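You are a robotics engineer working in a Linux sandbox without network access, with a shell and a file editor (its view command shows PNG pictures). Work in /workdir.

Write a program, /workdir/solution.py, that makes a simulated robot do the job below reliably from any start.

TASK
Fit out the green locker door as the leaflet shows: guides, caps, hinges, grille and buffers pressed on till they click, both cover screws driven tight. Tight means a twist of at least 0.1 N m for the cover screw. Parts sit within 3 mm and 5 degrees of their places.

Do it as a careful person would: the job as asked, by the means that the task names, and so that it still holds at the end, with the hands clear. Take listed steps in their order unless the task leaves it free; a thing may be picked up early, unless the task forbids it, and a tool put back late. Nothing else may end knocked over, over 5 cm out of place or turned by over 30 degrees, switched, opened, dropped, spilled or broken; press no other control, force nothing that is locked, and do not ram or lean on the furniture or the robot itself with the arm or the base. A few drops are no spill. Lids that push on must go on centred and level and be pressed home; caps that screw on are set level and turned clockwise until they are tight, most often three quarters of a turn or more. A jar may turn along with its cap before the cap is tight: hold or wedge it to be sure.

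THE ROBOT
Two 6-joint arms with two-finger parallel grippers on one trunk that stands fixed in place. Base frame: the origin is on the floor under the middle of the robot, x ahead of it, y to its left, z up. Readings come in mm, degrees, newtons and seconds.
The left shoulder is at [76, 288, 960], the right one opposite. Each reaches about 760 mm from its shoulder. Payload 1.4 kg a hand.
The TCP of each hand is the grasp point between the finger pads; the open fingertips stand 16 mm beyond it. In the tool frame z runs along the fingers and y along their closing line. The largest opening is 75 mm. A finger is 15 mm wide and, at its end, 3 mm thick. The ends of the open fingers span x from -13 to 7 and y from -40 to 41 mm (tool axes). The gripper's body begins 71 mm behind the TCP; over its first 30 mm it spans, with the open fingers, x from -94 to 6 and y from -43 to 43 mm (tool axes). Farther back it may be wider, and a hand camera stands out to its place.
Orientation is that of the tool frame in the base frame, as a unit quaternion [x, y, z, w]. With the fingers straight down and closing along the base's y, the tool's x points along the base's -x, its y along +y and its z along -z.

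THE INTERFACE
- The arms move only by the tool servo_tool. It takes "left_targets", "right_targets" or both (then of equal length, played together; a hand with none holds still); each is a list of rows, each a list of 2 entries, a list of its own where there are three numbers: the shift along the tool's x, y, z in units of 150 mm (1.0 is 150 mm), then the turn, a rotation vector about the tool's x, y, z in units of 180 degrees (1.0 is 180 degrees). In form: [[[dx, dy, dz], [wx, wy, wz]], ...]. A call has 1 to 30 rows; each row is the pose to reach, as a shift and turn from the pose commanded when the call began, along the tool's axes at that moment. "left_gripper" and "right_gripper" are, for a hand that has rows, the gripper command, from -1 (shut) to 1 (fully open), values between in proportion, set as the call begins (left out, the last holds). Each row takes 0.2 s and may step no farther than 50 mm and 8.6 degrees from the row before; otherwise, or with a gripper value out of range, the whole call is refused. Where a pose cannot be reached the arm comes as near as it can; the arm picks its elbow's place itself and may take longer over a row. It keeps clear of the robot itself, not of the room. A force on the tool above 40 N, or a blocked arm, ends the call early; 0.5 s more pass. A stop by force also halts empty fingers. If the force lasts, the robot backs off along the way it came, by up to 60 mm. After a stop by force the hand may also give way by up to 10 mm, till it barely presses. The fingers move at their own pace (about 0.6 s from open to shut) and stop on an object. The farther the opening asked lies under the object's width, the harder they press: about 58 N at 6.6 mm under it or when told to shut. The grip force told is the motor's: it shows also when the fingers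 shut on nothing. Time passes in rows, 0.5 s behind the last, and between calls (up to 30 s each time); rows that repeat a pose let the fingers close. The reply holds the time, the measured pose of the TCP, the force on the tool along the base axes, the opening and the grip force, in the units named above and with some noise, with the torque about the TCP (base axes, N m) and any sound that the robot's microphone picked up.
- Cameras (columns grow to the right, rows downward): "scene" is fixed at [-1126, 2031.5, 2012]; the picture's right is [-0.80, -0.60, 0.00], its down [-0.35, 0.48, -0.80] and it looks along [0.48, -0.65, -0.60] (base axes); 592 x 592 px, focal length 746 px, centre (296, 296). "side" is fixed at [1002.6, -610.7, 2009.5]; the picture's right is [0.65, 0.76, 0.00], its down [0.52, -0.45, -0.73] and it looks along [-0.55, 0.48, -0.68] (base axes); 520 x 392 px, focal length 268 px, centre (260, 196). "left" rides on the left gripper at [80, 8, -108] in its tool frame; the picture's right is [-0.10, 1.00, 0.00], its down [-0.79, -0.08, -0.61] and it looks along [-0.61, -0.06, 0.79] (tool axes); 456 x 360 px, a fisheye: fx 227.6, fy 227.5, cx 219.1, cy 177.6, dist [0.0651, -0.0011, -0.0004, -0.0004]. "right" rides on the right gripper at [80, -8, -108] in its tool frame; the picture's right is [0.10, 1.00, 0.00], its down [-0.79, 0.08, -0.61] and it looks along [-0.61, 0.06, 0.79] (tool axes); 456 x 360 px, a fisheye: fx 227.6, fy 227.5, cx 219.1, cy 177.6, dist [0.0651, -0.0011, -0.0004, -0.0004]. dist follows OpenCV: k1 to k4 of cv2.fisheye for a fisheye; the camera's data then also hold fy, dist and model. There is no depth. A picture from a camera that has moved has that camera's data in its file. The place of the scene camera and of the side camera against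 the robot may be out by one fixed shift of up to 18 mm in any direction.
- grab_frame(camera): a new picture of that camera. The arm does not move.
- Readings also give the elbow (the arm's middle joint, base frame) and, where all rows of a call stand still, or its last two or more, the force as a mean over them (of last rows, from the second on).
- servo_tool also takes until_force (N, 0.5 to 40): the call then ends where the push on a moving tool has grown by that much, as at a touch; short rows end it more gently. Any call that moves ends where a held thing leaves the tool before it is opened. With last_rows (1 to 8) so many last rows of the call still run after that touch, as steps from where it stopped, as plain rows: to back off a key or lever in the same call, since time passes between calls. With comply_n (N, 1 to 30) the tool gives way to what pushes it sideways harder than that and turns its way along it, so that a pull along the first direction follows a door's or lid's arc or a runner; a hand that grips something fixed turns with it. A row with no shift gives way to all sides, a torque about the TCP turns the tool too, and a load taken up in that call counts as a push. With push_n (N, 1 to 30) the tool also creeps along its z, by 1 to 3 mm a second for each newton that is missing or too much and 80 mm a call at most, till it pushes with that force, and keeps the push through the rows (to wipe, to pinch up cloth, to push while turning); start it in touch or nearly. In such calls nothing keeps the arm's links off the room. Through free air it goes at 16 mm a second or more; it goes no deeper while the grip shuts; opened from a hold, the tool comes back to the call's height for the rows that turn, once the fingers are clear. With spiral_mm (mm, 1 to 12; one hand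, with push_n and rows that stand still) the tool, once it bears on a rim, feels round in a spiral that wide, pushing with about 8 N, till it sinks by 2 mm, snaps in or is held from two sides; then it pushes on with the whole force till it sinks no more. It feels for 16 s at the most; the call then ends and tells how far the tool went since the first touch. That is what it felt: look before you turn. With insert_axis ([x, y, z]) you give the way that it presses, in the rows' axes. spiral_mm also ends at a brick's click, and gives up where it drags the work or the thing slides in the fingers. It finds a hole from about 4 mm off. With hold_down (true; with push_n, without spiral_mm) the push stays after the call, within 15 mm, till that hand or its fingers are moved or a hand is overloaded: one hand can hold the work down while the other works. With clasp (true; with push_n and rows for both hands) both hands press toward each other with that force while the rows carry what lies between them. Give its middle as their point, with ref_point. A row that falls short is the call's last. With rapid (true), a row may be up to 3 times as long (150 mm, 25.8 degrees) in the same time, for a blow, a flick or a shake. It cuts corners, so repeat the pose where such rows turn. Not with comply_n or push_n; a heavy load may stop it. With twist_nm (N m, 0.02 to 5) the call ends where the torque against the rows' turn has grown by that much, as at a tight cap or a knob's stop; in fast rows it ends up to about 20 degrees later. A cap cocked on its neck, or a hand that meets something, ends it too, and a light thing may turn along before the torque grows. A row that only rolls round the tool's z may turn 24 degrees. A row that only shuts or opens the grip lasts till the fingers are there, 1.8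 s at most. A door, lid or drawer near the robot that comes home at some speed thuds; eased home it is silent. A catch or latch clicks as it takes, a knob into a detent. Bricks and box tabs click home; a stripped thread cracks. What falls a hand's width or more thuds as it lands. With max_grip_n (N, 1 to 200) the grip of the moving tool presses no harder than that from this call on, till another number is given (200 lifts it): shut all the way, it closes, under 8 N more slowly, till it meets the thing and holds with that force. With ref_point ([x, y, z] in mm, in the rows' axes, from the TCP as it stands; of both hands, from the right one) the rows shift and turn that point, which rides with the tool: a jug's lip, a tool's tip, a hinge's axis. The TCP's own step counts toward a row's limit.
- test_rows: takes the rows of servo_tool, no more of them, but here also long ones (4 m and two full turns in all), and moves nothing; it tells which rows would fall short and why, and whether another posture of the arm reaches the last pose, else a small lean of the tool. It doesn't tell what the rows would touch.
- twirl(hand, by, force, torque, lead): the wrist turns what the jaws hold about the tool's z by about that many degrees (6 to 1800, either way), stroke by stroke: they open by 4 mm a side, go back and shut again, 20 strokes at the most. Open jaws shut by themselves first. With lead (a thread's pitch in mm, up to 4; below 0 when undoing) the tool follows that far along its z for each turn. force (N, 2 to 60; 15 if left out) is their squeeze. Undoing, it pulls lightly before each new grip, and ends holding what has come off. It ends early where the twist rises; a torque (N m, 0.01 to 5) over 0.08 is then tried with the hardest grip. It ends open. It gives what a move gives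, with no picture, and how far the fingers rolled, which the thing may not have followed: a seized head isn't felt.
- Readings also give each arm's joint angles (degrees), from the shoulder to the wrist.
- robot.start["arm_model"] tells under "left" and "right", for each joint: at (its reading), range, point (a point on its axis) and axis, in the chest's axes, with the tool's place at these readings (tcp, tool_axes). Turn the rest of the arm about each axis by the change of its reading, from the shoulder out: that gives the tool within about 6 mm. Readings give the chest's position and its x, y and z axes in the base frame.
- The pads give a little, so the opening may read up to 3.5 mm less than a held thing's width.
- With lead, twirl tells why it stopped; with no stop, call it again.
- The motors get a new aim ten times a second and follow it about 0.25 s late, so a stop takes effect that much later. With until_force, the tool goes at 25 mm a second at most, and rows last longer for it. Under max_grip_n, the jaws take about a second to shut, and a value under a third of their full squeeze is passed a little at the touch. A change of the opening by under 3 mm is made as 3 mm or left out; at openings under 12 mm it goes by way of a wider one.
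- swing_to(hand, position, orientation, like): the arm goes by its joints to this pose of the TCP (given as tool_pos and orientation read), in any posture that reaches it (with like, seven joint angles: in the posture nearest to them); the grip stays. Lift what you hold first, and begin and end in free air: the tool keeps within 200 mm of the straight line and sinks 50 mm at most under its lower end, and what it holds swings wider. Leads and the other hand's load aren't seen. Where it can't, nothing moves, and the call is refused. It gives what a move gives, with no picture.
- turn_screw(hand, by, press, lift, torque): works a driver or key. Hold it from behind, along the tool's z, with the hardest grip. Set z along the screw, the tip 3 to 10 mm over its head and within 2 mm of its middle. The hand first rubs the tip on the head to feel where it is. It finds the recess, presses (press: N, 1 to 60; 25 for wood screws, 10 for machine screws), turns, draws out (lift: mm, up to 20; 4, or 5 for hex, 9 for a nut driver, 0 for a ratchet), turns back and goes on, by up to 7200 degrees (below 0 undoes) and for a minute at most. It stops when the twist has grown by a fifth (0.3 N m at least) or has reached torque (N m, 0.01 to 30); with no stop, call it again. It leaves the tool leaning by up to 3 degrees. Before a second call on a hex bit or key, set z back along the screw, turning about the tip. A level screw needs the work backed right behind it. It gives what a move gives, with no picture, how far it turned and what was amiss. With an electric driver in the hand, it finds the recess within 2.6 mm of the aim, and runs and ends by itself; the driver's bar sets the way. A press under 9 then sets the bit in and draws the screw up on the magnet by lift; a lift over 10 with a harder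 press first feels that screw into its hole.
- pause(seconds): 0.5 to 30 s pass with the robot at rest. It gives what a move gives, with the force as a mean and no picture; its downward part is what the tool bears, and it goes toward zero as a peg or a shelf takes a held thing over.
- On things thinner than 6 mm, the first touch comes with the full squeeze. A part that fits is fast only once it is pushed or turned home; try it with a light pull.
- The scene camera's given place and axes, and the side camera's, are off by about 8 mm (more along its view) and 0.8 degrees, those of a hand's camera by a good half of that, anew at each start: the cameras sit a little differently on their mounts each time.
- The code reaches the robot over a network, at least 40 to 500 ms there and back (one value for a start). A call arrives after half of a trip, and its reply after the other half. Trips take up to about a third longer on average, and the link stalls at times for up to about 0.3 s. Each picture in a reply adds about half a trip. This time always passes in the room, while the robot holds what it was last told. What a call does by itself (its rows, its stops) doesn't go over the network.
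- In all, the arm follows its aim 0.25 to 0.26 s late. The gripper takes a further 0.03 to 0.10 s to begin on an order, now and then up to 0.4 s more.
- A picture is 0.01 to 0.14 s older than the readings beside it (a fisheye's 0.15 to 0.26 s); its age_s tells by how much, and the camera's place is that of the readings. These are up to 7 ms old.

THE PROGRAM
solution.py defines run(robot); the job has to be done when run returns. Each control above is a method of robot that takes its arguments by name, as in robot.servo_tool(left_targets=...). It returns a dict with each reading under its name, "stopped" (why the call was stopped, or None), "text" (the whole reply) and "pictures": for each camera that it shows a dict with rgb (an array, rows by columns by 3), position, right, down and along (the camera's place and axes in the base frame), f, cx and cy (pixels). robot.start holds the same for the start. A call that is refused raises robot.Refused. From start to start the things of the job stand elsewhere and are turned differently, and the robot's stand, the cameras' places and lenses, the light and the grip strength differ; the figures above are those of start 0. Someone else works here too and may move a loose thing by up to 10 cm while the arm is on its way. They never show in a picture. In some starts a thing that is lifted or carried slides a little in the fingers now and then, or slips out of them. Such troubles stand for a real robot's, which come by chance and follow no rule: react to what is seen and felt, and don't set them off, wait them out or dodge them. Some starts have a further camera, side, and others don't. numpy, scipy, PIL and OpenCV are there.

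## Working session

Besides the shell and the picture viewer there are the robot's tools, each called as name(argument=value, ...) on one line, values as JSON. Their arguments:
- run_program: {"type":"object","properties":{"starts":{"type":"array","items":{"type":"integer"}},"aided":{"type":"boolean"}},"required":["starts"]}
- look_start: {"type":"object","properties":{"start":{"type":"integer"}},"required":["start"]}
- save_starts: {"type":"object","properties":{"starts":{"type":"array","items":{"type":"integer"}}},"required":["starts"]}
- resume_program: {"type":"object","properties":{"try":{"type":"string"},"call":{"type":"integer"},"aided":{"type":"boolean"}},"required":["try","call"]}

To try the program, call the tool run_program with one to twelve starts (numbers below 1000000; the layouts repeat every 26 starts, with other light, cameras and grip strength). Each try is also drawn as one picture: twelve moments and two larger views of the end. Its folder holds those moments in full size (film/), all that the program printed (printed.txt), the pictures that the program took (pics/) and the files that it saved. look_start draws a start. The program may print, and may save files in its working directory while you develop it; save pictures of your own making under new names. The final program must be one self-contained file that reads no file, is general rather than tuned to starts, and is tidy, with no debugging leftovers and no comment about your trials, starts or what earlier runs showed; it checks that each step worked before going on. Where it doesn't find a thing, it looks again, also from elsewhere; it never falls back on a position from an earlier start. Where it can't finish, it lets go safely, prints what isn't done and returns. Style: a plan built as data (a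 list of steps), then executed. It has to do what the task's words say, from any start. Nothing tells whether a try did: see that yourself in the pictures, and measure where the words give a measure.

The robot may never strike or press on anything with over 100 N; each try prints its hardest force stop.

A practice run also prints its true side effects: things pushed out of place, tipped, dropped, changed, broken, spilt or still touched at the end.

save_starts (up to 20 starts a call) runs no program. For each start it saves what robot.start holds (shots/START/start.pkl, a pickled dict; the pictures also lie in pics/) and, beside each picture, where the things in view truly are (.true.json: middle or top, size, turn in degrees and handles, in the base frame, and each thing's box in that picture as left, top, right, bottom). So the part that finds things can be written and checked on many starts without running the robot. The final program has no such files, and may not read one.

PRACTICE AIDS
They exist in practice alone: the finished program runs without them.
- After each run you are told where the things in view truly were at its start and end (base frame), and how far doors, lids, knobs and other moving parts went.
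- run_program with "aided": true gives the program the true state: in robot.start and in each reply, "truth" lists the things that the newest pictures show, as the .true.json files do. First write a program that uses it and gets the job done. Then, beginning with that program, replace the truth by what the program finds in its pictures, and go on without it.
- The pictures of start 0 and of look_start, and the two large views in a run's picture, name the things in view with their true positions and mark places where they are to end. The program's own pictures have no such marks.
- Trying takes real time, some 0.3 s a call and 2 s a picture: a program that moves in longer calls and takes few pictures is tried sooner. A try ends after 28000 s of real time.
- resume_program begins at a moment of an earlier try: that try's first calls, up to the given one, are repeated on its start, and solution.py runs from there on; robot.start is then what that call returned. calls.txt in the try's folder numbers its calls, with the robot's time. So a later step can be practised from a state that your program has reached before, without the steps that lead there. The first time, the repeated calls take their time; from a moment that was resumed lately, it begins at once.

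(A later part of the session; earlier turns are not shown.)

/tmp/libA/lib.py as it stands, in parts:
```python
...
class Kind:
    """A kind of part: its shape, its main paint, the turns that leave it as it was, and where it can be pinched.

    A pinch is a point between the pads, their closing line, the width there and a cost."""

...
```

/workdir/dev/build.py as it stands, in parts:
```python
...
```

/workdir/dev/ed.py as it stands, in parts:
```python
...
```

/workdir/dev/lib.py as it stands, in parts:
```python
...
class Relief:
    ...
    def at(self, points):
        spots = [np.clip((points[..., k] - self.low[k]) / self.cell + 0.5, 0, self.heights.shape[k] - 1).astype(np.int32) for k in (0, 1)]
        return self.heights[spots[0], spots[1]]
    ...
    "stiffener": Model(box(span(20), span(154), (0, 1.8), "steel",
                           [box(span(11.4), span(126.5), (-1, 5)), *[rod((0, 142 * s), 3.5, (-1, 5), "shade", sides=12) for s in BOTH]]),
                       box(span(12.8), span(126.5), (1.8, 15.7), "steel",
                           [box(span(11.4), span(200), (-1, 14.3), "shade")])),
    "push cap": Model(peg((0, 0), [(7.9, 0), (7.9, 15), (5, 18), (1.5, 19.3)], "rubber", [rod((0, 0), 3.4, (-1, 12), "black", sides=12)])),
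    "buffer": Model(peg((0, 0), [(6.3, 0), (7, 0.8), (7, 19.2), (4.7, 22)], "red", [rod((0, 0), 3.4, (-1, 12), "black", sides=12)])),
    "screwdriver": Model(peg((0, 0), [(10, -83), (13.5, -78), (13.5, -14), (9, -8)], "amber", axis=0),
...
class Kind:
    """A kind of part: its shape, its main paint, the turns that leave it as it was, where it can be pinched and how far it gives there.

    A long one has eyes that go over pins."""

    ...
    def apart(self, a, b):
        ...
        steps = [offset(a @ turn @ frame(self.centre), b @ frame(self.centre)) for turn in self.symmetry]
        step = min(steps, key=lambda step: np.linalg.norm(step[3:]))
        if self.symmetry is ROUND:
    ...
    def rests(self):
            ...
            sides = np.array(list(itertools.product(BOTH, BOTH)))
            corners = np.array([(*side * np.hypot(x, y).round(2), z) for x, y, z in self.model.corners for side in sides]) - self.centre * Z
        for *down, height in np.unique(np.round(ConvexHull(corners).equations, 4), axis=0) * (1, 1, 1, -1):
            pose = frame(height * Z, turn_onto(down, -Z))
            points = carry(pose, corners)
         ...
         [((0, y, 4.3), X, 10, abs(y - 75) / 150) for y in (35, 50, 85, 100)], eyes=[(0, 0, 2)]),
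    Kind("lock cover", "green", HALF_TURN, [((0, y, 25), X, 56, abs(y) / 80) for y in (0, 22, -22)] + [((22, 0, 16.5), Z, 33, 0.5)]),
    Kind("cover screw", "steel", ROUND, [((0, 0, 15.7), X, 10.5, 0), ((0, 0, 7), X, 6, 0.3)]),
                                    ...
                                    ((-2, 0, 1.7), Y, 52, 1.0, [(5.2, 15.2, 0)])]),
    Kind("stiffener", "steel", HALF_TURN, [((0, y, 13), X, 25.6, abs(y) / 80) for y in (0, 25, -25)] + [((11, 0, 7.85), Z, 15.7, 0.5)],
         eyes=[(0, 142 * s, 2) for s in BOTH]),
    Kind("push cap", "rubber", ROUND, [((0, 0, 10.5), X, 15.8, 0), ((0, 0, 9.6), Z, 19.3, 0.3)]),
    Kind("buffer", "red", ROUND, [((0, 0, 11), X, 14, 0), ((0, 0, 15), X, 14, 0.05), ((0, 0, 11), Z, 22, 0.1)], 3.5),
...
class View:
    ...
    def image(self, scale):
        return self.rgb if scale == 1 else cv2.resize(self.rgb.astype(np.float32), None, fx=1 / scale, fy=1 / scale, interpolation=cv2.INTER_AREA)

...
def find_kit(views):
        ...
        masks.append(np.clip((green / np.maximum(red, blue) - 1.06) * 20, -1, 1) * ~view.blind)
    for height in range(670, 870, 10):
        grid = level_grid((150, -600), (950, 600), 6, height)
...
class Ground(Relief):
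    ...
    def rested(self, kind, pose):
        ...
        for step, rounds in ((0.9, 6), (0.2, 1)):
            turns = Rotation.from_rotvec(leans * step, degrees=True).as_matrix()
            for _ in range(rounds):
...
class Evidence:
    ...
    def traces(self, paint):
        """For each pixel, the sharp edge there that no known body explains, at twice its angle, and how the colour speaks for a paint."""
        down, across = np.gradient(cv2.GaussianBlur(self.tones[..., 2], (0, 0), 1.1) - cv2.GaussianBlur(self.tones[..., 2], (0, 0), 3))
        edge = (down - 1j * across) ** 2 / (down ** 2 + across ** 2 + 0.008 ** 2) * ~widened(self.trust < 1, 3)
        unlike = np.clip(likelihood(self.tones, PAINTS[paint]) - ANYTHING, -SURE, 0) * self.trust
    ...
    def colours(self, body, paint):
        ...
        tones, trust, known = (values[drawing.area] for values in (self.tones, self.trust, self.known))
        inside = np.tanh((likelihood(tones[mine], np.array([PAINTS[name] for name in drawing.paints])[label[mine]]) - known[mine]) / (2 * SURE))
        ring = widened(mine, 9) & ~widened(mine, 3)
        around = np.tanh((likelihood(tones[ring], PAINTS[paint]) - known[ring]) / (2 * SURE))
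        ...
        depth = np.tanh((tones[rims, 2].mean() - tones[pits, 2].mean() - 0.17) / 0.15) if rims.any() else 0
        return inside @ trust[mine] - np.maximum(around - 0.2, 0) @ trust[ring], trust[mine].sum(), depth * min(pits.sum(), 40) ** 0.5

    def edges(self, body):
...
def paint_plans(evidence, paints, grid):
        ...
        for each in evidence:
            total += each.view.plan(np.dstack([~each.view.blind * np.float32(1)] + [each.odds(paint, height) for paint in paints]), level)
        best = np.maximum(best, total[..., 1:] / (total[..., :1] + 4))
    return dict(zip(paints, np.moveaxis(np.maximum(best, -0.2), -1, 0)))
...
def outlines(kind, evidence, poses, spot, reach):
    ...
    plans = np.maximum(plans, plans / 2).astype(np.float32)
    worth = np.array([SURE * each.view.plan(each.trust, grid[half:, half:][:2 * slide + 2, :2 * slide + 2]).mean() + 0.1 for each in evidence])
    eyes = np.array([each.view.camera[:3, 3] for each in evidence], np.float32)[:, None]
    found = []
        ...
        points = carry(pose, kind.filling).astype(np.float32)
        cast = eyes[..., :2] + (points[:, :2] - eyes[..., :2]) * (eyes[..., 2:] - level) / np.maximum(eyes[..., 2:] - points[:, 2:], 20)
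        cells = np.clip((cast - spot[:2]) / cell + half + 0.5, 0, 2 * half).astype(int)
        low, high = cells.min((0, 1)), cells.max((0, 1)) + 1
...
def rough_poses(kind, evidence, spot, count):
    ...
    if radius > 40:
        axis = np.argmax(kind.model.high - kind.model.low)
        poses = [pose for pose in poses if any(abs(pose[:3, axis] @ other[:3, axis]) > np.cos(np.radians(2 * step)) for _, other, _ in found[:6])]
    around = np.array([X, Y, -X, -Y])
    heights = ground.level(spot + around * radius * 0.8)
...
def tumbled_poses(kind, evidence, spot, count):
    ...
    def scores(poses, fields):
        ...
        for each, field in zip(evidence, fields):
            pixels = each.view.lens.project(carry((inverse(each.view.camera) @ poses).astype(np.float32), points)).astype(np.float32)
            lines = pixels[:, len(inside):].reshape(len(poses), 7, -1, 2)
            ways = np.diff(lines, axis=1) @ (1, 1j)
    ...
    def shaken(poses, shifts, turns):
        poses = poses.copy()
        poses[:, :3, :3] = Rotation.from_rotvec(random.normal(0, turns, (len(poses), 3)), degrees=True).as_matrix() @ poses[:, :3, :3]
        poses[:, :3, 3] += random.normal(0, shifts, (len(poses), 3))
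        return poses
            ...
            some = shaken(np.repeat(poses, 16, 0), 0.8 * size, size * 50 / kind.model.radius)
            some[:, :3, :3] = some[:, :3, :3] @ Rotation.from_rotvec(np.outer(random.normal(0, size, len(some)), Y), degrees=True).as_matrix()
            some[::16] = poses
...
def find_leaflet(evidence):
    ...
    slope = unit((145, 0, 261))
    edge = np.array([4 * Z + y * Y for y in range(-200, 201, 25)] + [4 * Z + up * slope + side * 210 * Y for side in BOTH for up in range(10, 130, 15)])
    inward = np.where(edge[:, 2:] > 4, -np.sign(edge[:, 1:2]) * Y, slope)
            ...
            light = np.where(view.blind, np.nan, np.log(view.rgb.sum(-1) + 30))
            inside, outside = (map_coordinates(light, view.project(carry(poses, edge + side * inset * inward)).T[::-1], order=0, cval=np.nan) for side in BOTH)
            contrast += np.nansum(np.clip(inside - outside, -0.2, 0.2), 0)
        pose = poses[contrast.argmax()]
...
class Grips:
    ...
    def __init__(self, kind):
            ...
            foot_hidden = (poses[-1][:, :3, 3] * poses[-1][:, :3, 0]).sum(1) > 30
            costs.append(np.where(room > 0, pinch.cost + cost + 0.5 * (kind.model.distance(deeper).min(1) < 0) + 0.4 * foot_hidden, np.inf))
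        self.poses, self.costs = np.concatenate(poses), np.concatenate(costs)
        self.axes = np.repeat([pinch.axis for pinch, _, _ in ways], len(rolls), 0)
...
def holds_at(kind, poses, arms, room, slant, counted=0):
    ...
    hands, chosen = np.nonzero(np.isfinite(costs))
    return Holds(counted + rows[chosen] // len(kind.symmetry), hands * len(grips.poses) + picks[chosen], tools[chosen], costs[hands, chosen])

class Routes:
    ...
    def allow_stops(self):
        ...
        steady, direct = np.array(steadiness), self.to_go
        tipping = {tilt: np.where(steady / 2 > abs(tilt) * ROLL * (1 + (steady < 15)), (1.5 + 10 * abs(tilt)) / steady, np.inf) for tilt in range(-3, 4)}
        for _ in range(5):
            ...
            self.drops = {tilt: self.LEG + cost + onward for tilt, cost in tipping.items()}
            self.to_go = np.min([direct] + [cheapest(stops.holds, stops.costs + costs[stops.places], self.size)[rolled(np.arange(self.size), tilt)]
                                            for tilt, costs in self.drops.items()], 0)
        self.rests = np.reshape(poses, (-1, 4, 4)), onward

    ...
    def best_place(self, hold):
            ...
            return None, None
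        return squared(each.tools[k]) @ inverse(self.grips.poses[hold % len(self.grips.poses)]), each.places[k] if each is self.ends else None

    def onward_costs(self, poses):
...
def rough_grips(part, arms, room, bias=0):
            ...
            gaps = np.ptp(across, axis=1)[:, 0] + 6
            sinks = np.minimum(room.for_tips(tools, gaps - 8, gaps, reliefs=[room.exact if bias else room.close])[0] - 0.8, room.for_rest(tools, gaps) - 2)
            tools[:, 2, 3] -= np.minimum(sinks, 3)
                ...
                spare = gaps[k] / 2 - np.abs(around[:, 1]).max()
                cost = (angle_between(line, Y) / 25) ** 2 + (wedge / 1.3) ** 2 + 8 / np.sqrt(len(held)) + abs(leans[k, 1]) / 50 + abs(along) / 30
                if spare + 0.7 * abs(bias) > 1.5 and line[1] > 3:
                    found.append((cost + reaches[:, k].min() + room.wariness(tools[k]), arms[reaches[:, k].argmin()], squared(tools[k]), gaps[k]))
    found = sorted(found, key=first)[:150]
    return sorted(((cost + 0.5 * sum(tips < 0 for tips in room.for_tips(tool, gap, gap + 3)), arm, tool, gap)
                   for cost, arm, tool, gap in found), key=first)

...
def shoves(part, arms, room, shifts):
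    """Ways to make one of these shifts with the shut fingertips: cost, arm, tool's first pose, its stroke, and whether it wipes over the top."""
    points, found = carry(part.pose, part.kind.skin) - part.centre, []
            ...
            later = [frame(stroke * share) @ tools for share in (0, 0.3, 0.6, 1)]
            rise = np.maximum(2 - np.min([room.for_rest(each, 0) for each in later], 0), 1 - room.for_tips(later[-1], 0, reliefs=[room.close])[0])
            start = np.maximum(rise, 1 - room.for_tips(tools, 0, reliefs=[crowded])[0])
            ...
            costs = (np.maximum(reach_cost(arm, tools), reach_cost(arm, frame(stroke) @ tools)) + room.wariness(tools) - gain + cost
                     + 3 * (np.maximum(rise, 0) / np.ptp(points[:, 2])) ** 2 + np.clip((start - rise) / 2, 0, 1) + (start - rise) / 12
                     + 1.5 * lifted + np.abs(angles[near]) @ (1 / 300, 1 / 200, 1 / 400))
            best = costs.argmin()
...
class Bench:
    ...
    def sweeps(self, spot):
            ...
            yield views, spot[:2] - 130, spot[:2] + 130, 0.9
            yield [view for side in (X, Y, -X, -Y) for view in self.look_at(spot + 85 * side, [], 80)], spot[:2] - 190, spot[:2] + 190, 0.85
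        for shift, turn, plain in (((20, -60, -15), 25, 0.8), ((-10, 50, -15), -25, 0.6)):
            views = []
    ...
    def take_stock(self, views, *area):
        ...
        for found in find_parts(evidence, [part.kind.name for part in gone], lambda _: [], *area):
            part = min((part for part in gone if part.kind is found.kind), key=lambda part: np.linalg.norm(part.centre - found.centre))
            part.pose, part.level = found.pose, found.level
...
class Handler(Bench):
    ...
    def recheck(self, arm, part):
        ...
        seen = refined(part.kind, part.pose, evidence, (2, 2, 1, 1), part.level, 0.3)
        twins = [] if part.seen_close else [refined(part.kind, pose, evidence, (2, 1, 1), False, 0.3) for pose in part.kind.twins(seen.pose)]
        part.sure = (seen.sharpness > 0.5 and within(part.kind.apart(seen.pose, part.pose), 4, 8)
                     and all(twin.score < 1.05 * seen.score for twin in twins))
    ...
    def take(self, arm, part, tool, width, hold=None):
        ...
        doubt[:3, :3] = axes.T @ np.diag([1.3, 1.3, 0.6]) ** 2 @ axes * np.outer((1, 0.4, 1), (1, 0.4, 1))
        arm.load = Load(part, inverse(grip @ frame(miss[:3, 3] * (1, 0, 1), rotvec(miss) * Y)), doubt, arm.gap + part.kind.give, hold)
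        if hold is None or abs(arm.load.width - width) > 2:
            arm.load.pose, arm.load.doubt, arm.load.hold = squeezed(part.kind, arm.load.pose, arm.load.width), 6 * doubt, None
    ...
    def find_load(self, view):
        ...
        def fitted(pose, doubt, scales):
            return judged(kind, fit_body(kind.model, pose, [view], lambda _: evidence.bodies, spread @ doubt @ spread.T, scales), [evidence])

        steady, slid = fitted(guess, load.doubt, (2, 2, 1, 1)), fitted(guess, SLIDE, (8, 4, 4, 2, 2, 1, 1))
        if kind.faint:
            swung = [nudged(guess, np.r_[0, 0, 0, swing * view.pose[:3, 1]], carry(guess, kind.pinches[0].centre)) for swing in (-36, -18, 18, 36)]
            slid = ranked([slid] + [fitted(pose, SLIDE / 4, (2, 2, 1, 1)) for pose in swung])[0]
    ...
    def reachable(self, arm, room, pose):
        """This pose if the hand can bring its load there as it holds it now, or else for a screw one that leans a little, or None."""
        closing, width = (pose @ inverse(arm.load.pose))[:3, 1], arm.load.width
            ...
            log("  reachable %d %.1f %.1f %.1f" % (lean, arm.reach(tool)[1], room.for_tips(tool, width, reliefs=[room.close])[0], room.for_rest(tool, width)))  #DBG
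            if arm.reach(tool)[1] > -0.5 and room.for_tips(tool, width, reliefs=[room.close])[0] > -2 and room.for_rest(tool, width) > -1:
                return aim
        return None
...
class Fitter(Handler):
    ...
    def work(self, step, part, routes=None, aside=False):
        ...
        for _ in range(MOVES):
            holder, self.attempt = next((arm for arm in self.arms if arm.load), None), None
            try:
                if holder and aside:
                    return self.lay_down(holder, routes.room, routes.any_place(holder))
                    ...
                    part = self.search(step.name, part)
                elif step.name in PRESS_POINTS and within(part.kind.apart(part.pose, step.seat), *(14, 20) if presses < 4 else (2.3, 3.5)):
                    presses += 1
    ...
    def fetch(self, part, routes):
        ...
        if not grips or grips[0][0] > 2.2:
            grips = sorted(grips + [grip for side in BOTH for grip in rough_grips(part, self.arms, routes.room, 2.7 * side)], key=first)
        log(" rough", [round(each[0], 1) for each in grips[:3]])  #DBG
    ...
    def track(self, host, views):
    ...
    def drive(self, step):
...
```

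```bash
cd /workdir/dev; python build.py; cp lib.py /tmp/lib_before.py; cat > e63.py <<'EOF'
from ed import sub, path
import re
def wrap(p, line_part, at):
    """break the (unique) line that holds line_part before `at`, aligned with the innermost open bracket"""
    p=path(p);L=open(p).read().split('\n');k=[i for i,l in enumerate(L) if line_part in l];assert len(k)==1,(line_part,k);k=k[0]
    l=L[k];assert l.count(at)==1,(at,l);i=l.index(at);st=[]
    for j,c in enumerate(l[:i]):
        if c in '([{': st.append(j)
        elif c in ')]}' and st: st.pop()
    ind=st[-1]+1 if st else len(l)-len(l.lstrip())
    L[k:k+1]=[l[:i].rstrip(),' '*ind+l[i:]];open(p,'w').write('\n'.join(L))
wrap('10','self.heights.shape[k] - 1).astype','for k in (0, 1)]')
wrap('20','[box(span(11.4), span(126.5), (-1, 5))','*[rod((0, 142')
wrap('20','"push cap": Model','[rod((0, 0), 3.4')
wrap('20','"buffer": Model','[rod((0, 0), 3.4')
sub('25','''    """A kind of part: its shape, its main paint, the turns that leave it as it was, where it can be pinched and how far it gives there.

    A long one has eyes that go over pins."""''','''    """A kind of part: its shape, its main paint, the turns that leave it as it was, and where it can be pinched.

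    It gives a little in a pinch. A long one has eyes that go over pins."""''')
sub('25','''            corners = np.array([(*side * np.hypot(x, y).round(2), z) for x, y, z in self.model.corners for side in sides]) - self.centre * Z
''','''            corners = np.array([(*side * np.hypot(x, y).round(2), z) for x, y, z in self.model.corners for side in sides])
            corners -= self.centre * Z
''')
wrap('25','Kind("lock cover"','[((0, y, 25)')
sub('25','''    Kind("stiffener", "steel", HALF_TURN, [((0, y, 13), X, 25.6, abs(y) / 80) for y in (0, 25, -25)] + [((11, 0, 7.85), Z, 15.7, 0.5)],
''','''    Kind("stiffener", "steel", HALF_TURN,
         [((0, y, 13), X, 25.6, abs(y) / 80) for y in (0, 25, -25)] + [((11, 0, 7.85), Z, 15.7, 0.5)],
''')
sub('60','''        return self.rgb if scale == 1 else cv2.resize(''','''        if scale == 1:
            return self.rgb
        return cv2.resize(''')
sub('64','''"""For each pixel, the sharp edge there that no known body explains, at twice its angle, and how the colour speaks for a paint."""
        down, across = np.gradient(cv2.GaussianBlur(self.tones[..., 2], (0, 0), 1.1) - cv2.GaussianBlur(self.tones[..., 2], (0, 0), 3))
''','''"""For each pixel, the sharp edge that no known body explains, at twice its angle, and the odds for a paint."""
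        light = self.tones[..., 2]
        down, across = np.gradient(cv2.GaussianBlur(light, (0, 0), 1.1) - cv2.GaussianBlur(light, (0, 0), 3))
''')
sub('64','''        inside = np.tanh((likelihood(tones[mine], np.array([PAINTS[name] for name in drawing.paints])[label[mine]]) - known[mine]) / (2 * SURE))
''','''        paints = np.array([PAINTS[name] for name in drawing.paints])[label[mine]]
        inside = np.tanh((likelihood(tones[mine], paints) - known[mine]) / (2 * SURE))
''')
sub('64','''        return inside @ trust[mine] - np.maximum(around - 0.2, 0) @ trust[ring], trust[mine].sum(), depth * min(pits.sum(), 40) ** 0.5
''','''        gain = inside @ trust[mine] - np.maximum(around - 0.2, 0) @ trust[ring]
        return gain, trust[mine].sum(), depth * min(pits.sum(), 40) ** 0.5
''')
sub('64','''            total += each.view.plan(np.dstack([~each.view.blind * np.float32(1)] + [each.odds(paint, height) for paint in paints]), level)
''','''            layers = [~each.view.blind * np.float32(1)] + [each.odds(paint, height) for paint in paints]
            total += each.view.plan(np.dstack(layers), level)
''')
sub('64','''    worth = np.array([SURE * each.view.plan(each.trust, grid[half:, half:][:2 * slide + 2, :2 * slide + 2]).mean() + 0.1 for each in evidence])
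''','''    middle = grid[half:, half:][:2 * slide + 2, :2 * slide + 2]
    worth = np.array([SURE * each.view.plan(each.trust, middle).mean() + 0.1 for each in evidence])
''')
sub('64','''        cast = eyes[..., :2] + (points[:, :2] - eyes[..., :2]) * (eyes[..., 2:] - level) / np.maximum(eyes[..., 2:] - points[:, 2:], 20)
''','''        stretch = (eyes[..., 2:] - level) / np.maximum(eyes[..., 2:] - points[:, 2:], 20)
        cast = eyes[..., :2] + (points[:, :2] - eyes[..., :2]) * stretch
''')
sub('64','''        axis = np.argmax(kind.model.high - kind.model.low)
        poses = [pose for pose in poses if any(abs(pose[:3, axis] @ other[:3, axis]) > np.cos(np.radians(2 * step)) for _, other, _ in found[:6])]
''','''        axis, in_line = np.argmax(kind.model.high - kind.model.low), np.cos(np.radians(2 * step))
        poses = [pose for pose in poses if any(abs(pose[:3, axis] @ other[:3, axis]) > in_line for _, other, _ in found[:6])]
''')
sub('64','''            pixels = each.view.lens.project(carry((inverse(each.view.camera) @ poses).astype(np.float32), points)).astype(np.float32)
''','''            before_eye = (inverse(each.view.camera) @ poses).astype(np.float32)
            pixels = each.view.lens.project(carry(before_eye, points)).astype(np.float32)
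''')
sub('64','''        poses[:, :3, :3] = Rotation.from_rotvec(random.normal(0, turns, (len(poses), 3)), degrees=True).as_matrix() @ poses[:, :3, :3]
''','''        poses[:, :3, :3] = rots(random.normal(0, turns, (len(poses), 3))) @ poses[:, :3, :3]
''')
sub('64','''Rotation.from_rotvec(np.outer(random.normal(0, size, len(some)), Y), degrees=True).as_matrix()''','''rots(np.outer(random.normal(0, size, len(some)), Y))''')
sub('64','''Rotation.from_rotvec(leans * step, degrees=True).as_matrix()''','''rots(leans * step)''')
wrap('64','edge = np.array([4 * Z + y * Y','+ [4 * Z + up')
sub('64','''            inside, outside = (map_coordinates(light, view.project(carry(poses, edge + side * inset * inward)).T[::-1], order=0, cval=np.nan) for side in BOTH)
''','''            pixels = (view.project(carry(poses, edge + side * inset * inward)) for side in BOTH)
            inside, outside = (map_coordinates(light, each.T[::-1], order=0, cval=np.nan) for each in pixels)
''')
sub('66','''            costs.append(np.where(room > 0, pinch.cost + cost + 0.5 * (kind.model.distance(deeper).min(1) < 0) + 0.4 * foot_hidden, np.inf))
''','''            bottoms = kind.model.distance(deeper).min(1) < 0
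            costs.append(np.where(room > 0, pinch.cost + cost + 0.5 * bottoms + 0.4 * foot_hidden, np.inf))
''')
wrap('66','return Holds(counted +','tools[chosen], costs')
wrap('66','tipping = {tilt','for tilt in range')
sub('66','''            self.to_go = np.min([direct] + [cheapest(stops.holds, stops.costs + costs[stops.places], self.size)[rolled(np.arange(self.size), tilt)]
                                            for tilt, costs in self.drops.items()], 0)
''','''            by_stops = [cheapest(stops.holds, stops.costs + costs[stops.places], self.size)[rolled(np.arange(self.size), tilt)]
                        for tilt, costs in self.drops.items()]
            self.to_go = np.min([direct] + by_stops, 0)
''')
sub('66','''        return squared(each.tools[k]) @ inverse(self.grips.poses[hold % len(self.grips.poses)]), each.places[k] if each is self.ends else None
''','''        pose = squared(each.tools[k]) @ inverse(self.grips.poses[hold % len(self.grips.poses)])
        return pose, each.places[k] if each is self.ends else None
''')
wrap('66','sinks = np.minimum(room.for_tips(tools, gaps - 8','room.for_rest(tools, gaps)')
sub('66','''                cost = (angle_between(line, Y) / 25) ** 2 + (wedge / 1.3) ** 2 + 8 / np.sqrt(len(held)) + abs(leans[k, 1]) / 50 + abs(along) / 30
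                if spare + 0.7 * abs(bias) > 1.5 and line[1] > 3:
                    found.append((cost + reaches[:, k].min() + room.wariness(tools[k]), arms[reaches[:, k].argmin()], squared(tools[k]), gaps[k]))
''','''                if spare + 0.7 * abs(bias) > 1.5 and line[1] > 3:
                    cost = ((angle_between(line, Y) / 25) ** 2 + (wedge / 1.3) ** 2 + 8 / np.sqrt(len(held))
                            + abs(leans[k, 1]) / 50 + abs(along) / 30 + reaches[:, k].min() + room.wariness(tools[k]))
                    found.append((cost, arms[reaches[:, k].argmin()], squared(tools[k]), gaps[k]))
''')
sub('66','''    """Ways to make one of these shifts with the shut fingertips: cost, arm, tool's first pose, its stroke, and whether it wipes over the top."""''',
'''    """Ways to make one of these shifts with the shut fingertips.

    Each gives its cost, the arm, the tool's first pose, its stroke, and whether it wipes over the part's top."""''')
wrap('66','rise = np.maximum(2 - np.min','1 - room.for_tips(later')
sub('66','''** 2 + np.clip((start - rise) / 2, 0, 1) + (start - rise) / 12
                     + 1.5 * lifted''','''** 2 + np.clip((start - rise) / 2, 0, 1)
                     + (start - rise) / 12 + 1.5 * lifted''')
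sub('70','''            yield [view for side in (X, Y, -X, -Y) for view in self.look_at(spot + 85 * side, [], 80)], spot[:2] - 190, spot[:2] + 190, 0.85
''','''            views = [view for side in (X, Y, -X, -Y) for view in self.look_at(spot + 85 * side, [], 80)]
            yield views, spot[:2] - 190, spot[:2] + 190, 0.85
''')
wrap('70','part = min((part for part in gone','key=lambda')
sub('74','''        twins = [] if part.seen_close else [refined(part.kind, pose, evidence, (2, 1, 1), False, 0.3) for pose in part.kind.twins(seen.pose)]
''','''        twins = [refined(part.kind, pose, evidence, (2, 1, 1), False, 0.3)
                 for pose in part.kind.twins(seen.pose) if not part.seen_close]
''')
sub('74','''        arm.load = Load(part, inverse(grip @ frame(miss[:3, 3] * (1, 0, 1), rotvec(miss) * Y)), doubt, arm.gap + part.kind.give, hold)
''','''        grip = grip @ frame(miss[:3, 3] * (1, 0, 1), rotvec(miss) * Y)
        arm.load = Load(part, inverse(grip), doubt, arm.gap + part.kind.give, hold)
''')
sub('74','''            return judged(kind, fit_body(kind.model, pose, [view], lambda _: evidence.bodies, spread @ doubt @ spread.T, scales), [evidence])
''','''            pose = fit_body(kind.model, pose, [view], lambda _: evidence.bodies, spread @ doubt @ spread.T, scales)
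            return judged(kind, pose, [evidence])
''')
wrap('74','swung = [nudged','for swing in')
sub('74','''"""This pose if the hand can bring its load there as it holds it now, or else for a screw one that leans a little, or None."""''',
'''"""This pose if the hand can bring its load there as it holds it, or for a screw one that leans a little, or None."""''')
sub('74','''            if arm.reach(tool)[1] > -0.5 and room.for_tips(tool, width, reliefs=[room.close])[0] > -2 and room.for_rest(tool, width) > -1:
''','''            clear = room.for_tips(tool, width, reliefs=[room.close])[0] > -2 and room.for_rest(tool, width) > -1
            if clear and arm.reach(tool)[1] > -0.5:
''')
sub('76','''            holder, self.attempt = next((arm for arm in self.arms if arm.load), None), None
''','''            holder, self.attempt = next((arm for arm in self.arms if arm.load), None), None
            near = (14, 20) if presses < 4 else (2.3, 3.5)
''','''step.seat), *(14, 20) if presses < 4 else (2.3, 3.5)):''','''step.seat), *near):''')
sub('76','''            grips = sorted(grips + [grip for side in BOTH for grip in rough_grips(part, self.arms, routes.room, 2.7 * side)], key=first)
''','''            grips += [grip for side in BOTH for grip in rough_grips(part, self.arms, routes.room, 2.7 * side)]
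            grips.sort(key=first)
''')
sub('76','''        for scales in ((), (4, 2), (2, 1), (1, 1)):''','''        play = np.array([0.2, 0.2, 0.02, 0.02, 0.02, 5])
        for scales in ((), (4, 2), (2, 1), (1, 1)):''','''lambda _: others, np.array([0.2, 0.2, 0.02, 0.02, 0.02, 5]), scales)''','''lambda _: others, play, scales)''')
wrap('76','starts += [nudged(seat, np.r_[0, 0, 0, 3','for eye in carry')
sub('76','''            costs += 0.4 * sum(tips < -3 for tips in room.for_tips(tools, opening, reliefs=[room.tight, room.exact.grown(3), room.loose]))
''','''            berths = [room.tight, room.exact.grown(3), room.loose]
            costs += 0.4 * sum(tips < -3 for tips in room.for_tips(tools, opening, reliefs=berths))
''')
wrap('76','screw = min((part for part in self.parts if part.seat','key=lambda')
wrap('76','heads = {height','for height in range')
EOF
PYTHONPATH=. python e63.py; sed -n 30,100p ../src/10_geometry.py
```

```text
def rot(vector):
    """Rotation matrix of a rotation vector in degrees."""
    return cv2.Rodrigues(np.radians(np.asarray(vector, float)))[0]


def rotvec(matrix):
    """Rotation vector in degrees of a rotation matrix or pose."""
    m = np.asarray(matrix)[:3, :3]
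    skew = np.array([m[2, 1] - m[1, 2], m[0, 2] - m[2, 0], m[1, 0] - m[0, 1]]) / 2
    sine, cosine = np.linalg.norm(skew), (np.trace(m) - 1) / 2
    if cosine > -0.99:
        return unit(skew) * np.degrees(np.arctan2(sine, cosine))
    axis = np.linalg.eigh(m + m.T)[1][:, 2]
    return axis * (1 if axis @ skew >= 0 else -1) * np.degrees(np.arctan2(sine, cosine))


def frame(place=(0, 0, 0), turn=(0, 0, 0)):
    """Pose from a position and a rotation (a vector in degrees, or a matrix)."""
    pose = np.eye(4)
    pose[:3, :3] = turn if np.ndim(turn) == 2 else rot(turn)
    pose[:3, 3] = place
    return pose


def squared(pose):
    """The nearest pose with exactly square axes."""
    left, _, right = np.linalg.svd(pose[:3, :3].astype(float))
    return frame(pose[:3, 3], left @ right)


def inverse(pose):
    return frame(-pose[:3, :3].T @ pose[:3, 3], pose[:3, :3].T)


def carry(pose, points):
    """The points moved by a pose, or by each of many."""
    if pose.ndim > 2:
        return points @ pose[..., :3, :3].swapaxes(-1, -2) + pose[..., None, :3, 3]
    return np.asarray(points, float) @ pose[:3, :3].T + pose[:3, 3]


def shifted(pose, shift):
    return frame(pose[:3, 3] + shift, pose[:3, :3])


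def nudged(pose, step, about=None):
    """The pose shifted by step[:3] and turned by step[3:] about a point, in the outer axes."""
    about = pose[:3, 3] if about is None else about
    turn = rot(step[3:6])
    return frame(turn @ (pose[:3, 3] - about) + about + step[:3], turn @ pose[:3, :3])


def offset(pose, origin):
    """The step that nudges origin into pose."""
    return np.r_[pose[:3, 3] - origin[:3, 3], rotvec(pose[:3, :3] @ origin[:3, :3].T)]


def within(step, shift, turn):
    return np.linalg.norm(step[:3]) < shift and np.linalg.norm(step[3:]) < turn


def blend(a, b, share):
    return nudged(a, offset(b, a) * share)


def lever(arm, axes=np.eye(3)):
    """How a step along and about these axes nudges a pose that lies at the end of this arm."""
    return np.block([[axes, np.radians(np.cross(axes.T, arm)).T], [np.zeros((3, 3)), axes]])
```

```bash
cd /workdir/dev; cat > e64.py <<'EOF'
from ed import sub
sub('10','''def rotvec(matrix):''','''def rots(vectors):
    return Rotation.from_rotvec(vectors, degrees=True).as_matrix()


def rotvec(matrix):''')
EOF
PYTHONPATH=. python e64.py; python build.py; python lint.py; python - <<'EOF'
import build,ast,builtins,symtable
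t=build.build(True);compile(t,'s','exec')
g={};exec(t,g)
def walk(s):
    for x in s.get_symbols():
        if x.is_global() and x.is_referenced() and x.get_name() not in g and not hasattr(builtins,x.get_name()): print('undefined',x.get_name(),s.get_name())
    for c in s.get_children(): walk(c)
walk(symtable.symtable(t,'s','exec'))
EOF
diff <(python -c "import ast;print(ast.unparse(ast.parse(open('/tmp/lib_before.py').read())))") <(python -c "import ast;print(ast.unparse(ast.parse(open('lib.py').read())))") | grep -c '^>' ; ls ../runs/050_start231/*.pkl; cat ff.py | head -30
```

```text
once: []
2940 lines; longest [131, 131, 131, 132, 132] 0
undefined s top
undefined a top
undefined b top
undefined c top
undefined z top
undefined x top
undefined y top
undefined hand top
undefined side top
undefined angle top
undefined slant top
undefined kind top
undefined name top
undefined numbers top
undefined solid top
undefined lift top
undefined tuck top
61
../runs/050_start231/search01.pkl
../runs/050_start231/search02.pkl
../runs/050_start231/search03.pkl
../runs/050_start231/state11.pkl
../runs/050_start231/state12.pkl
../runs/050_start231/state13.pkl
../runs/050_start231/state14.pkl
../runs/050_start231/state99.pkl
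from sv import *
import time
lib.log=lambda *a,**k:0
ims=[]
for tag in sys.argv[1:]:
    f,name,lost,views,low,high,plain=load(tag)
    ev=[f.evidence(v) for v in views];t=time.time()
    p=find_fallen(lost,ev)
    print(tag,name,len(views),lost.centre.round(),p and (p.centre.round(),p.info,round(p.plainness,2),p.pose[2,:3].round(2)),'%.0fs'%(time.time()-t),flush=True)
    vs=[e.view for e in best_views(ev,(p or lost).centre[None],2)]
    ims+=[pic(v,[p.body] if p else [],tag) for v in vs]
mont(ims,'/workdir/v/a.png',4,1)
```

```bash
cd /workdir/dev; cat sv.py | head -20; cat > chk.py <<'EOF'
import lib,dbg,pickle,numpy as np,time
lib.log=lambda *a,**k:0
f,k,n=pickle.load(open('/workdir/runs/049_start231/state10.pkl','rb'))
p=f.named('lock cover');room=lib.Room(f.bodies(p))
print(len(lib.rough_grips(p,f.arms,room)), len(lib.shoves(p,f.arms,room,lib.easing_shifts(p,f.arms,room))))
s=f.named('cover screw');R=f.routes(lib.PLAN[11],s);c,h,t=R.best_pick(s.pose);print(c,R.best_place(h)[1])
f,what,n=pickle.load(open('/workdir/runs/050_start231/search02.pkl','rb'))
ev=[f.evidence(v) for v in what[2]]
st=f.named('stiffener');t=time.time();print(len(lib.tumbled_poses(lib.KINDS['hinge'],ev[:3],f.named('hinge').centre,2)),time.time()-t)
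print(lib.find_leaflet(ev).centre)
EOF
python chk.py && cp wrap.py ../solution.py && cp -r ../src ../src_051
```

```text
import sys,pickle,glob,cv2,numpy as np,lib,dbg
from lib import *
from mont import mont
from shape import overlay
def load(tag):
    r,k=tag.split(':')
    f,(name,lost,views,low,high,plain),n=pickle.load(open(glob.glob('/workdir/runs/*_start%s/search%02d.pkl'%(r,int(k)))[-1],'rb'))
    return f,name,lost,views,low,high,plain
def pic(v,bodies=(),text=''):
    if bodies:
        eye=inverse(v.camera);im=overlay(v.lens,v.rgb.astype(np.float32),[(m,eye@T) for m,T in bodies],((0,0),(456,360)),1,[0],gamma=.9)
    else: im=v.rgb[::-1,::-1,::-1].copy()
    im=im[70:].copy();cv2.putText(im,text,(2,14),0,.5,(0,255,255),1);return im
if __name__=='__main__':
    ims=[]
    for tag in sys.argv[1:]:
        f,name,lost,views,low,high,plain=load(tag)
        ims+=[pic(v,text='%s %s'%(tag,name)) for v in views[-3:]]
    mont(ims,'/workdir/v/a.png',3,1)
150 0
4.219921723403949 None
2 9.195528268814087
[289.1 -46.9  38.3]
```

run_program(starts=[238,245,246,248,250,252,253])

```text
start 238: the program ran to its end; ended at 2431 s after 1356 calls; force stops 0; side effects: none; picture: runs/051_start238/film.png
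truly, at the start (base frame, mm): lock case middle [367.0, 172.0, 757.0], turned -54.0 degrees; latch follower middle [322.0, 84.0, 755.0], turned -127.0 degrees; profile barrel middle [468.0, 145.0, 765.0], turned 95.0 degrees; dead bolt middle [576.0, 138.0, 764.0], turned -5.0 degrees; flat latch rod middle [540.0, 225.0, 766.0], turned 0.0 degrees; flat latch rod middle [540.0, 275.0, 766.0], turned 0.0 degrees; green lock cover middle [440.0, -455.0, 768.0], turned 0.0 degrees; door stiffener middle [373.0, -120.0, 760.0], turned -90.0 degrees; rod guide middle [588.0, 324.0, 753.0], turned 84.0 degrees; push cap middle [665.0, -334.0, 761.0], turned 134.0 degrees; door buffer middle [675.0, -379.0, 759.0], turned -24.0 degrees; clip-on hinge middle [453.0, -365.0, 765.0], turned -90.0 degrees; cover screw middle [321.0, -382.0, 744.0], turned 156.0 degrees; rod guide middle [540.0, 165.0, 765.0], turned -90.0 degrees; push cap middle [600.0, -340.0, 761.0], turned 97.0 degrees; door buffer middle [604.0, -427.0, 759.0], turned 164.0 degrees
truly, at the end (base frame, mm): lock case middle [480.0, -120.0, 760.0], turned -90.0 degrees; flat latch rod middle [466.0, -34.0, 771.0], turned 90.0 degrees; flat latch rod middle [496.0, -205.0, 771.0], turned -90.0 degrees; green lock cover middle [479.0, -120.0, 772.0], turned 90.0 degrees; door stiffener middle [558.0, -119.0, 763.0], turned 90.0 degrees; rod guide middle [496.0, -255.0, 768.0], turned -90.0 degrees; door buffer middle [444.0, -17.0, 766.0], turned 113.0 degrees; clip-on hinge middle [615.0, -12.0, 768.0], turned -90.0 degrees; cover screw middle [481.0, -52.0, 783.0], turned -17.0 degrees; rod guide middle [466.0, 15.0, 768.0], turned -90.0 degrees; push cap middle [558.0, 22.0, 767.0], turned -89.0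 degrees; door buffer middle [444.0, -223.0, 766.0], turned -149.0 degrees; clip-on hinge middle [615.0, -228.0, 768.0], turned -90.0 degrees; vent grille middle [612.0, -120.0, 763.0], turned -90.0 degrees; amber screwdriver middle [518.0, -522.0, 772.0], turned 0.0 degrees
failed: []

start 245: the program ran to its end; ended at 2501 s after 1316 calls; force stops 0; side effects: none; picture: runs/051_start245/film.png
truly, at the start (base frame, mm): lock case middle [395.0, 175.0, 757.0], turned -90.0 degrees; latch follower middle [394.0, 297.0, 766.0], turned -44.0 degrees; profile barrel middle [322.0, 122.0, 753.0], turned -20.0 degrees; dead bolt middle [667.0, 206.0, 764.0], turned -91.0 degrees; flat latch rod middle [540.0, 275.0, 766.0], turned 0.0 degrees; flat latch rod middle [540.0, 325.0, 766.0], turned 0.0 degrees; green lock cover middle [471.0, -367.0, 768.0], turned -89.0 degrees; door stiffener middle [373.0, -70.0, 760.0], turned -90.0 degrees; rod guide middle [338.0, 181.0, 760.0], turned -150.0 degrees; push cap middle [674.0, -371.0, 761.0], turned -71.0 degrees; clip-on hinge middle [317.0, -369.0, 753.0], turned -93.0 degrees; cover screw middle [412.0, -486.0, 756.0], turned 76.0 degrees; rod guide middle [506.0, 164.0, 760.0], turned 104.0 degrees; push cap middle [624.0, -347.0, 761.0], turned -167.0 degrees; door buffer middle [671.0, -339.0, 759.0], turned 41.0 degrees; clip-on hinge middle [398.0, -324.0, 765.0], turned 169.0 degrees
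truly, at the end (base frame, mm): lock case middle [480.0, -71.0, 760.0], turned -90.0 degrees; flat latch rod middle [466.0, 14.0, 771.0], turned 90.0 degrees; flat latch rod middle [495.0, -157.0, 771.0], turned -90.0 degrees; green lock cover middle [480.0, -71.0, 772.0], turned 90.0 degrees; door stiffener middle [558.0, -70.0, 763.0], turned 90.0 degrees; rod guide middle [465.0, 64.0, 768.0], turned -90.0 degrees; push cap middle [558.0, -213.0, 767.0], turned 8.0 degrees; door buffer middle [444.0, 32.0, 766.0], turned -162.0 degrees; clip-on hinge middle [615.0, -179.0, 768.0], turned -90.0 degrees; rod guide middle [496.0, -206.0, 768.0], turned 89.0 degrees; push cap middle [557.0, 71.0, 767.0], turned 165.0 degrees; door buffer middle [444.0, -174.0, 766.0], turned 84.0 degrees; clip-on hinge middle [615.0, 37.0, 768.0], turned -90.0 degrees; cover screw middle [481.0, -139.0, 783.0], turned 141.0 degrees; vent grille middle [612.0, -71.0, 763.0], turned 90.0 degrees; amber screwdriver middle [518.0, -472.0, 772.0], turned 0.0 degrees
failed: []

start 246: the program ran to its end; ended at 3083 s after 1571 calls; force stops 0; side effects: none; picture: runs/051_start246/film.png
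truly, at the start (base frame, mm): lock case middle [380.0, 399.0, 757.0], turned 20.0 degrees; latch follower middle [420.0, 205.0, 766.0], turned -90.0 degrees; profile barrel middle [340.0, 193.0, 765.0], turned 94.0 degrees; dead bolt middle [527.0, 187.0, 764.0], turned 168.0 degrees; flat latch rod middle [490.0, 325.0, 766.0], turned 0.0 degrees; flat latch rod middle [490.0, 375.0, 766.0], turned 0.0 degrees; green lock cover middle [390.0, -355.0, 768.0], turned 0.0 degrees; door stiffener middle [323.0, -20.0, 760.0], turned -90.0 degrees; rod guide middle [372.0, 243.0, 760.0], turned -106.0 degrees; push cap middle [624.0, 28.0, 761.0], turned 30.0 degrees; door buffer middle [662.0, -199.0, 747.0], turned 123.0 degrees; clip-on hinge middle [398.0, -243.0, 765.0], turned -107.0 degrees; cover screw middle [268.0, -21.0, 744.0], turned -56.0 degrees; rod guide middle [463.0, 243.0, 760.0], turned -158.0 degrees; push cap middle [563.0, -255.0, 761.0], turned -168.0 degrees; door buffer middle [605.0, -262.0, 759.0], turned 85.0 degrees
truly, at the end (base frame, mm): lock case middle [430.0, -20.0, 760.0], turned -90.0 degrees; flat latch rod middle [416.0, 65.0, 771.0], turned 90.0 degrees; flat latch rod middle [446.0, -105.0, 771.0], turned -90.0 degrees; green lock cover middle [430.0, -20.0, 772.0], turned 90.0 degrees; door stiffener middle [508.0, -20.0, 763.0], turned 90.0 degrees; rod guide middle [416.0, 115.0, 768.0], turned 90.0 degrees; push cap middle [508.0, -162.0, 767.0], turned -15.0 degrees; door buffer middle [394.0, -123.0, 766.0], turned -17.0 degrees; clip-on hinge middle [565.0, 88.0, 768.0], turned -90.0 degrees; rod guide middle [446.0, -155.0, 768.0], turned 90.0 degrees; push cap middle [508.0, 122.0, 767.0], turned -11.0 degrees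; door buffer middle [394.0, 83.0, 766.0], turned 136.0 degrees; clip-on hinge middle [565.0, -128.0, 768.0], turned -89.0 degrees; cover screw middle [431.0, -88.0, 783.0], turned 52.0 degrees; vent grille middle [562.0, -20.0, 763.0], turned 90.0 degrees; amber screwdriver middle [468.0, -422.0, 772.0], turned 0.0 degrees
failed: []

start 248: the program ran to its end; ended at 2952 s after 1466 calls; force stops 0; side effects: none; picture: runs/051_start248/film.png
truly, at the start (base frame, mm): lock case middle [636.0, 211.0, 757.0], turned 57.0 degrees; latch follower middle [479.0, 307.0, 766.0], turned -102.0 degrees; profile barrel middle [336.0, 159.0, 765.0], turned -80.0 degrees; dead bolt middle [642.0, 104.0, 764.0], turned 171.0 degrees; flat latch rod middle [540.0, 225.0, 766.0], turned 0.0 degrees; flat latch rod middle [540.0, 275.0, 766.0], turned 0.0 degrees; green lock cover middle [391.0, -525.0, 768.0], turned -93.0 degrees; door stiffener middle [373.0, -120.0, 760.0], turned -90.0 degrees; rod guide middle [395.0, 232.0, 760.0], turned -156.0 degrees; push cap middle [668.0, -331.0, 761.0], turned 175.0 degrees; door buffer middle [627.0, -356.0, 759.0], turned 92.0 degrees; clip-on hinge middle [459.0, -398.0, 765.0], turned -174.0 degrees; cover screw middle [354.0, -391.0, 756.0], turned -71.0 degrees; rod guide middle [533.0, 328.0, 753.0], turned 62.0 degrees; push cap middle [553.0, -413.0, 761.0], turned -88.0 degrees; door buffer middle [665.0, -412.0, 759.0], turned 21.0 degrees
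truly, at the end (base frame, mm): lock case middle [480.0, -120.0, 760.0], turned -90.0 degrees; flat latch rod middle [466.0, -35.0, 771.0], turned 90.0 degrees; flat latch rod middle [496.0, -205.0, 771.0], turned -90.0 degrees; green lock cover middle [480.0, -120.0, 772.0], turned 90.0 degrees; door stiffener middle [558.0, -120.0, 763.0], turned 90.0 degrees; rod guide middle [496.0, -254.0, 768.0], turned 90.0 degrees; push cap middle [558.0, -262.0, 767.0], turned -118.0 degrees; door buffer middle [444.0, -16.0, 766.0], turned 126.0 degrees; clip-on hinge middle [615.0, -12.0, 768.0], turned -90.0 degrees; cover screw middle [481.0, -187.0, 783.0], turned -165.0 degrees; rod guide middle [466.0, 16.0, 768.0], turned 90.0 degrees; push cap middle [558.0, 22.0, 767.0], turned 125.0 degrees; door buffer middle [444.0, -222.0, 766.0], turned 120.0 degrees; clip-on hinge middle [687.0, -487.0, 761.0], turned -1.0 degrees; vent grille middle [612.0, -120.0, 763.0], turned 90.0 degrees; amber screwdriver middle [518.0, -522.0, 772.0], turned 0.0 degrees
failed: ['17 a hinge is nowhere to be seen']

start 250: the program ran to its end; ended at 2729 s after 1383 calls; force stops 0; side effects: none; picture: runs/051_start250/film.png
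truly, at the start (base frame, mm): lock case middle [329.0, 312.0, 757.0], turned 44.0 degrees; latch follower middle [476.0, 251.0, 766.0], turned 114.0 degrees; profile barrel middle [275.0, 131.0, 753.0], turned -85.0 degrees; dead bolt middle [643.0, 272.0, 747.0], turned -173.0 degrees; flat latch rod middle [490.0, 325.0, 766.0], turned 0.0 degrees; flat latch rod middle [490.0, 375.0, 766.0], turned 0.0 degrees; green lock cover middle [390.0, -355.0, 768.0], turned 0.0 degrees; door stiffener middle [323.0, -20.0, 760.0], turned -90.0 degrees; rod guide middle [365.0, 191.0, 760.0], turned -19.0 degrees; push cap middle [617.0, -230.0, 761.0], turned -118.0 degrees; door buffer middle [584.0, -298.0, 759.0], turned 86.0 degrees; clip-on hinge middle [289.0, -222.0, 765.0], turned -94.0 degrees; cover screw middle [362.0, -263.0, 756.0], turned -156.0 degrees; rod guide middle [557.0, 419.0, 754.0], turned 59.0 degrees; push cap middle [530.0, -292.0, 761.0], turned -90.0 degrees; door buffer middle [635.0, -290.0, 751.0], turned 1.0 degrees
truly, at the end (base frame, mm): lock case middle [431.0, -20.0, 760.0], turned -91.0 degrees; flat latch rod middle [416.0, 65.0, 771.0], turned 90.0 degrees; flat latch rod middle [445.0, -105.0, 771.0], turned -90.0 degrees; green lock cover middle [430.0, -20.0, 772.0], turned 89.0 degrees; door stiffener middle [508.0, -20.0, 763.0], turned -90.0 degrees; rod guide middle [416.0, 115.0, 768.0], turned -90.0 degrees; push cap middle [508.0, -162.0, 767.0], turned 168.0 degrees; door buffer middle [394.0, 83.0, 766.0], turned -127.0 degrees; clip-on hinge middle [565.0, 88.0, 768.0], turned -91.0 degrees; cover screw middle [431.0, 48.0, 783.0], turned 105.0 degrees; rod guide middle [446.0, -155.0, 768.0], turned 90.0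 degrees; push cap middle [508.0, 122.0, 767.0], turned 77.0 degrees; door buffer middle [394.0, -123.0, 766.0], turned -59.0 degrees; clip-on hinge middle [565.0, -128.0, 768.0], turned -90.0 degrees; vent grille middle [562.0, -20.0, 763.0], turned 90.0 degrees; amber screwdriver middle [468.0, -422.0, 772.0], turned 0.0 degrees
failed: []

start 252: the program ran to its end; ended at 2955 s after 1478 calls; force stops 0; side effects: none; picture: runs/051_start252/film.png
truly, at the start (base frame, mm): lock case middle [388.0, 216.0, 757.0], turned -122.0 degrees; latch follower middle [388.0, 124.0, 766.0], turned 99.0 degrees; profile barrel middle [321.0, -9.0, 753.0], turned -17.0 degrees; dead bolt middle [651.0, 135.0, 764.0], turned 104.0 degrees; flat latch rod middle [540.0, 275.0, 766.0], turned 0.0 degrees; flat latch rod middle [540.0, 325.0, 766.0], turned 0.0 degrees; green lock cover middle [379.0, -469.0, 768.0], turned 94.0 degrees; door stiffener middle [373.0, -70.0, 760.0], turned -90.0 degrees; rod guide middle [337.0, 112.0, 760.0], turned 158.0 degrees; push cap middle [588.0, -357.0, 761.0], turned 121.0 degrees; clip-on hinge middle [437.0, -280.0, 765.0], turned -163.0 degrees; cover screw middle [477.0, -427.0, 756.0], turned -172.0 degrees; rod guide middle [516.0, 174.0, 760.0], turned 1.0 degrees; push cap middle [627.0, -347.0, 761.0], turned -101.0 degrees; clip-on hinge middle [515.0, -315.0, 765.0], turned -90.0 degrees; cover screw middle [433.0, -411.0, 756.0], turned -135.0 degrees
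truly, at the end (base frame, mm): lock case middle [481.0, -70.0, 760.0], turned -90.0 degrees; flat latch rod middle [466.0, 15.0, 771.0], turned 90.0 degrees; flat latch rod middle [496.0, -154.0, 771.0], turned -90.0 degrees; green lock cover middle [480.0, -69.0, 772.0], turned -90.0 degrees; door stiffener middle [558.0, -69.0, 763.0], turned 90.0 degrees; rod guide middle [466.0, 65.0, 768.0], turned -90.0 degrees; push cap middle [558.0, 72.0, 767.0], turned 137.0 degrees; door buffer middle [444.0, 33.0, 766.0], turned -137.0 degrees; clip-on hinge middle [615.0, 38.0, 768.0], turned -91.0 degrees; rod guide middle [496.0, -205.0, 768.0], turned 91.0 degrees; push cap middle [558.0, -212.0, 767.0], turned -6.0 degrees; door buffer middle [444.0, -173.0, 766.0], turned -60.0 degrees; clip-on hinge middle [615.0, -178.0, 768.0], turned -90.0 degrees; vent grille middle [612.0, -70.0, 763.0], turned -90.0 degrees; amber screwdriver middle [518.0, -472.0, 772.0], turned 0.0 degrees
failed: []

start 253: the program ran to its end; ended at 2557 s after 1419 calls; force stops 0; side effects: none; picture: runs/051_start253/film.png
truly, at the start (base frame, mm): lock case middle [450.0, 149.0, 757.0], turned 177.0 degrees; latch follower middle [369.0, 230.0, 754.0], turned 154.0 degrees; profile barrel middle [597.0, 184.0, 765.0], turned -74.0 degrees; dead bolt middle [652.0, 215.0, 764.0], turned 102.0 degrees; flat latch rod middle [590.0, 275.0, 766.0], turned 0.0 degrees; flat latch rod middle [590.0, 325.0, 766.0], turned 0.0 degrees; green lock cover middle [439.0, -473.0, 768.0], turned 94.0 degrees; door stiffener middle [423.0, -70.0, 760.0], turned -90.0 degrees; rod guide middle [367.0, 78.0, 748.0], turned 136.0 degrees; push cap middle [605.0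, -281.0, 761.0], turned 80.0 degrees; clip-on hinge middle [392.0, -303.0, 765.0], turned 7.0 degrees; cover screw middle [445.0, -258.0, 756.0], turned 58.0 degrees; rod guide middle [442.0, 301.0, 760.0], turned 130.0 degrees; push cap middle [643.0, -308.0, 761.0], turned -146.0 degrees; clip-on hinge middle [532.0, -386.0, 765.0], turned 33.0 degrees; cover screw middle [379.0, -273.0, 744.0], turned -177.0 degrees
truly, at the end (base frame, mm): lock case middle [531.0, -70.0, 760.0], turned -89.0 degrees; flat latch rod middle [546.0, -155.0, 771.0], turned -90.0 degrees; flat latch rod middle [516.0, 15.0, 771.0], turned 90.0 degrees; green lock cover middle [530.0, -70.0, 772.0], turned -89.0 degrees; door stiffener middle [608.0, -70.0, 763.0], turned -90.0 degrees; rod guide middle [546.0, -205.0, 768.0], turned 90.0 degrees; push cap middle [608.0, 72.0, 767.0], turned 45.0 degrees; door buffer middle [494.0, -173.0, 766.0], turned 73.0 degrees; clip-on hinge middle [665.0, 38.0, 768.0], turned -89.0 degrees; cover screw middle [531.0, -2.0, 783.0], turned -95.0 degrees; rod guide middle [516.0, 65.0, 768.0], turned -90.0 degrees; push cap middle [608.0, -212.0, 767.0], turned -72.0 degrees; door buffer middle [494.0, 33.0, 766.0], turned -125.0 degrees; clip-on hinge middle [665.0, -178.0, 768.0], turned -90.0 degrees; vent grille middle [662.0, -70.0, 763.0], turned 90.0 degrees; amber screwdriver middle [568.0, -472.0, 772.0], turned 0.0 degrees
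failed: []
```

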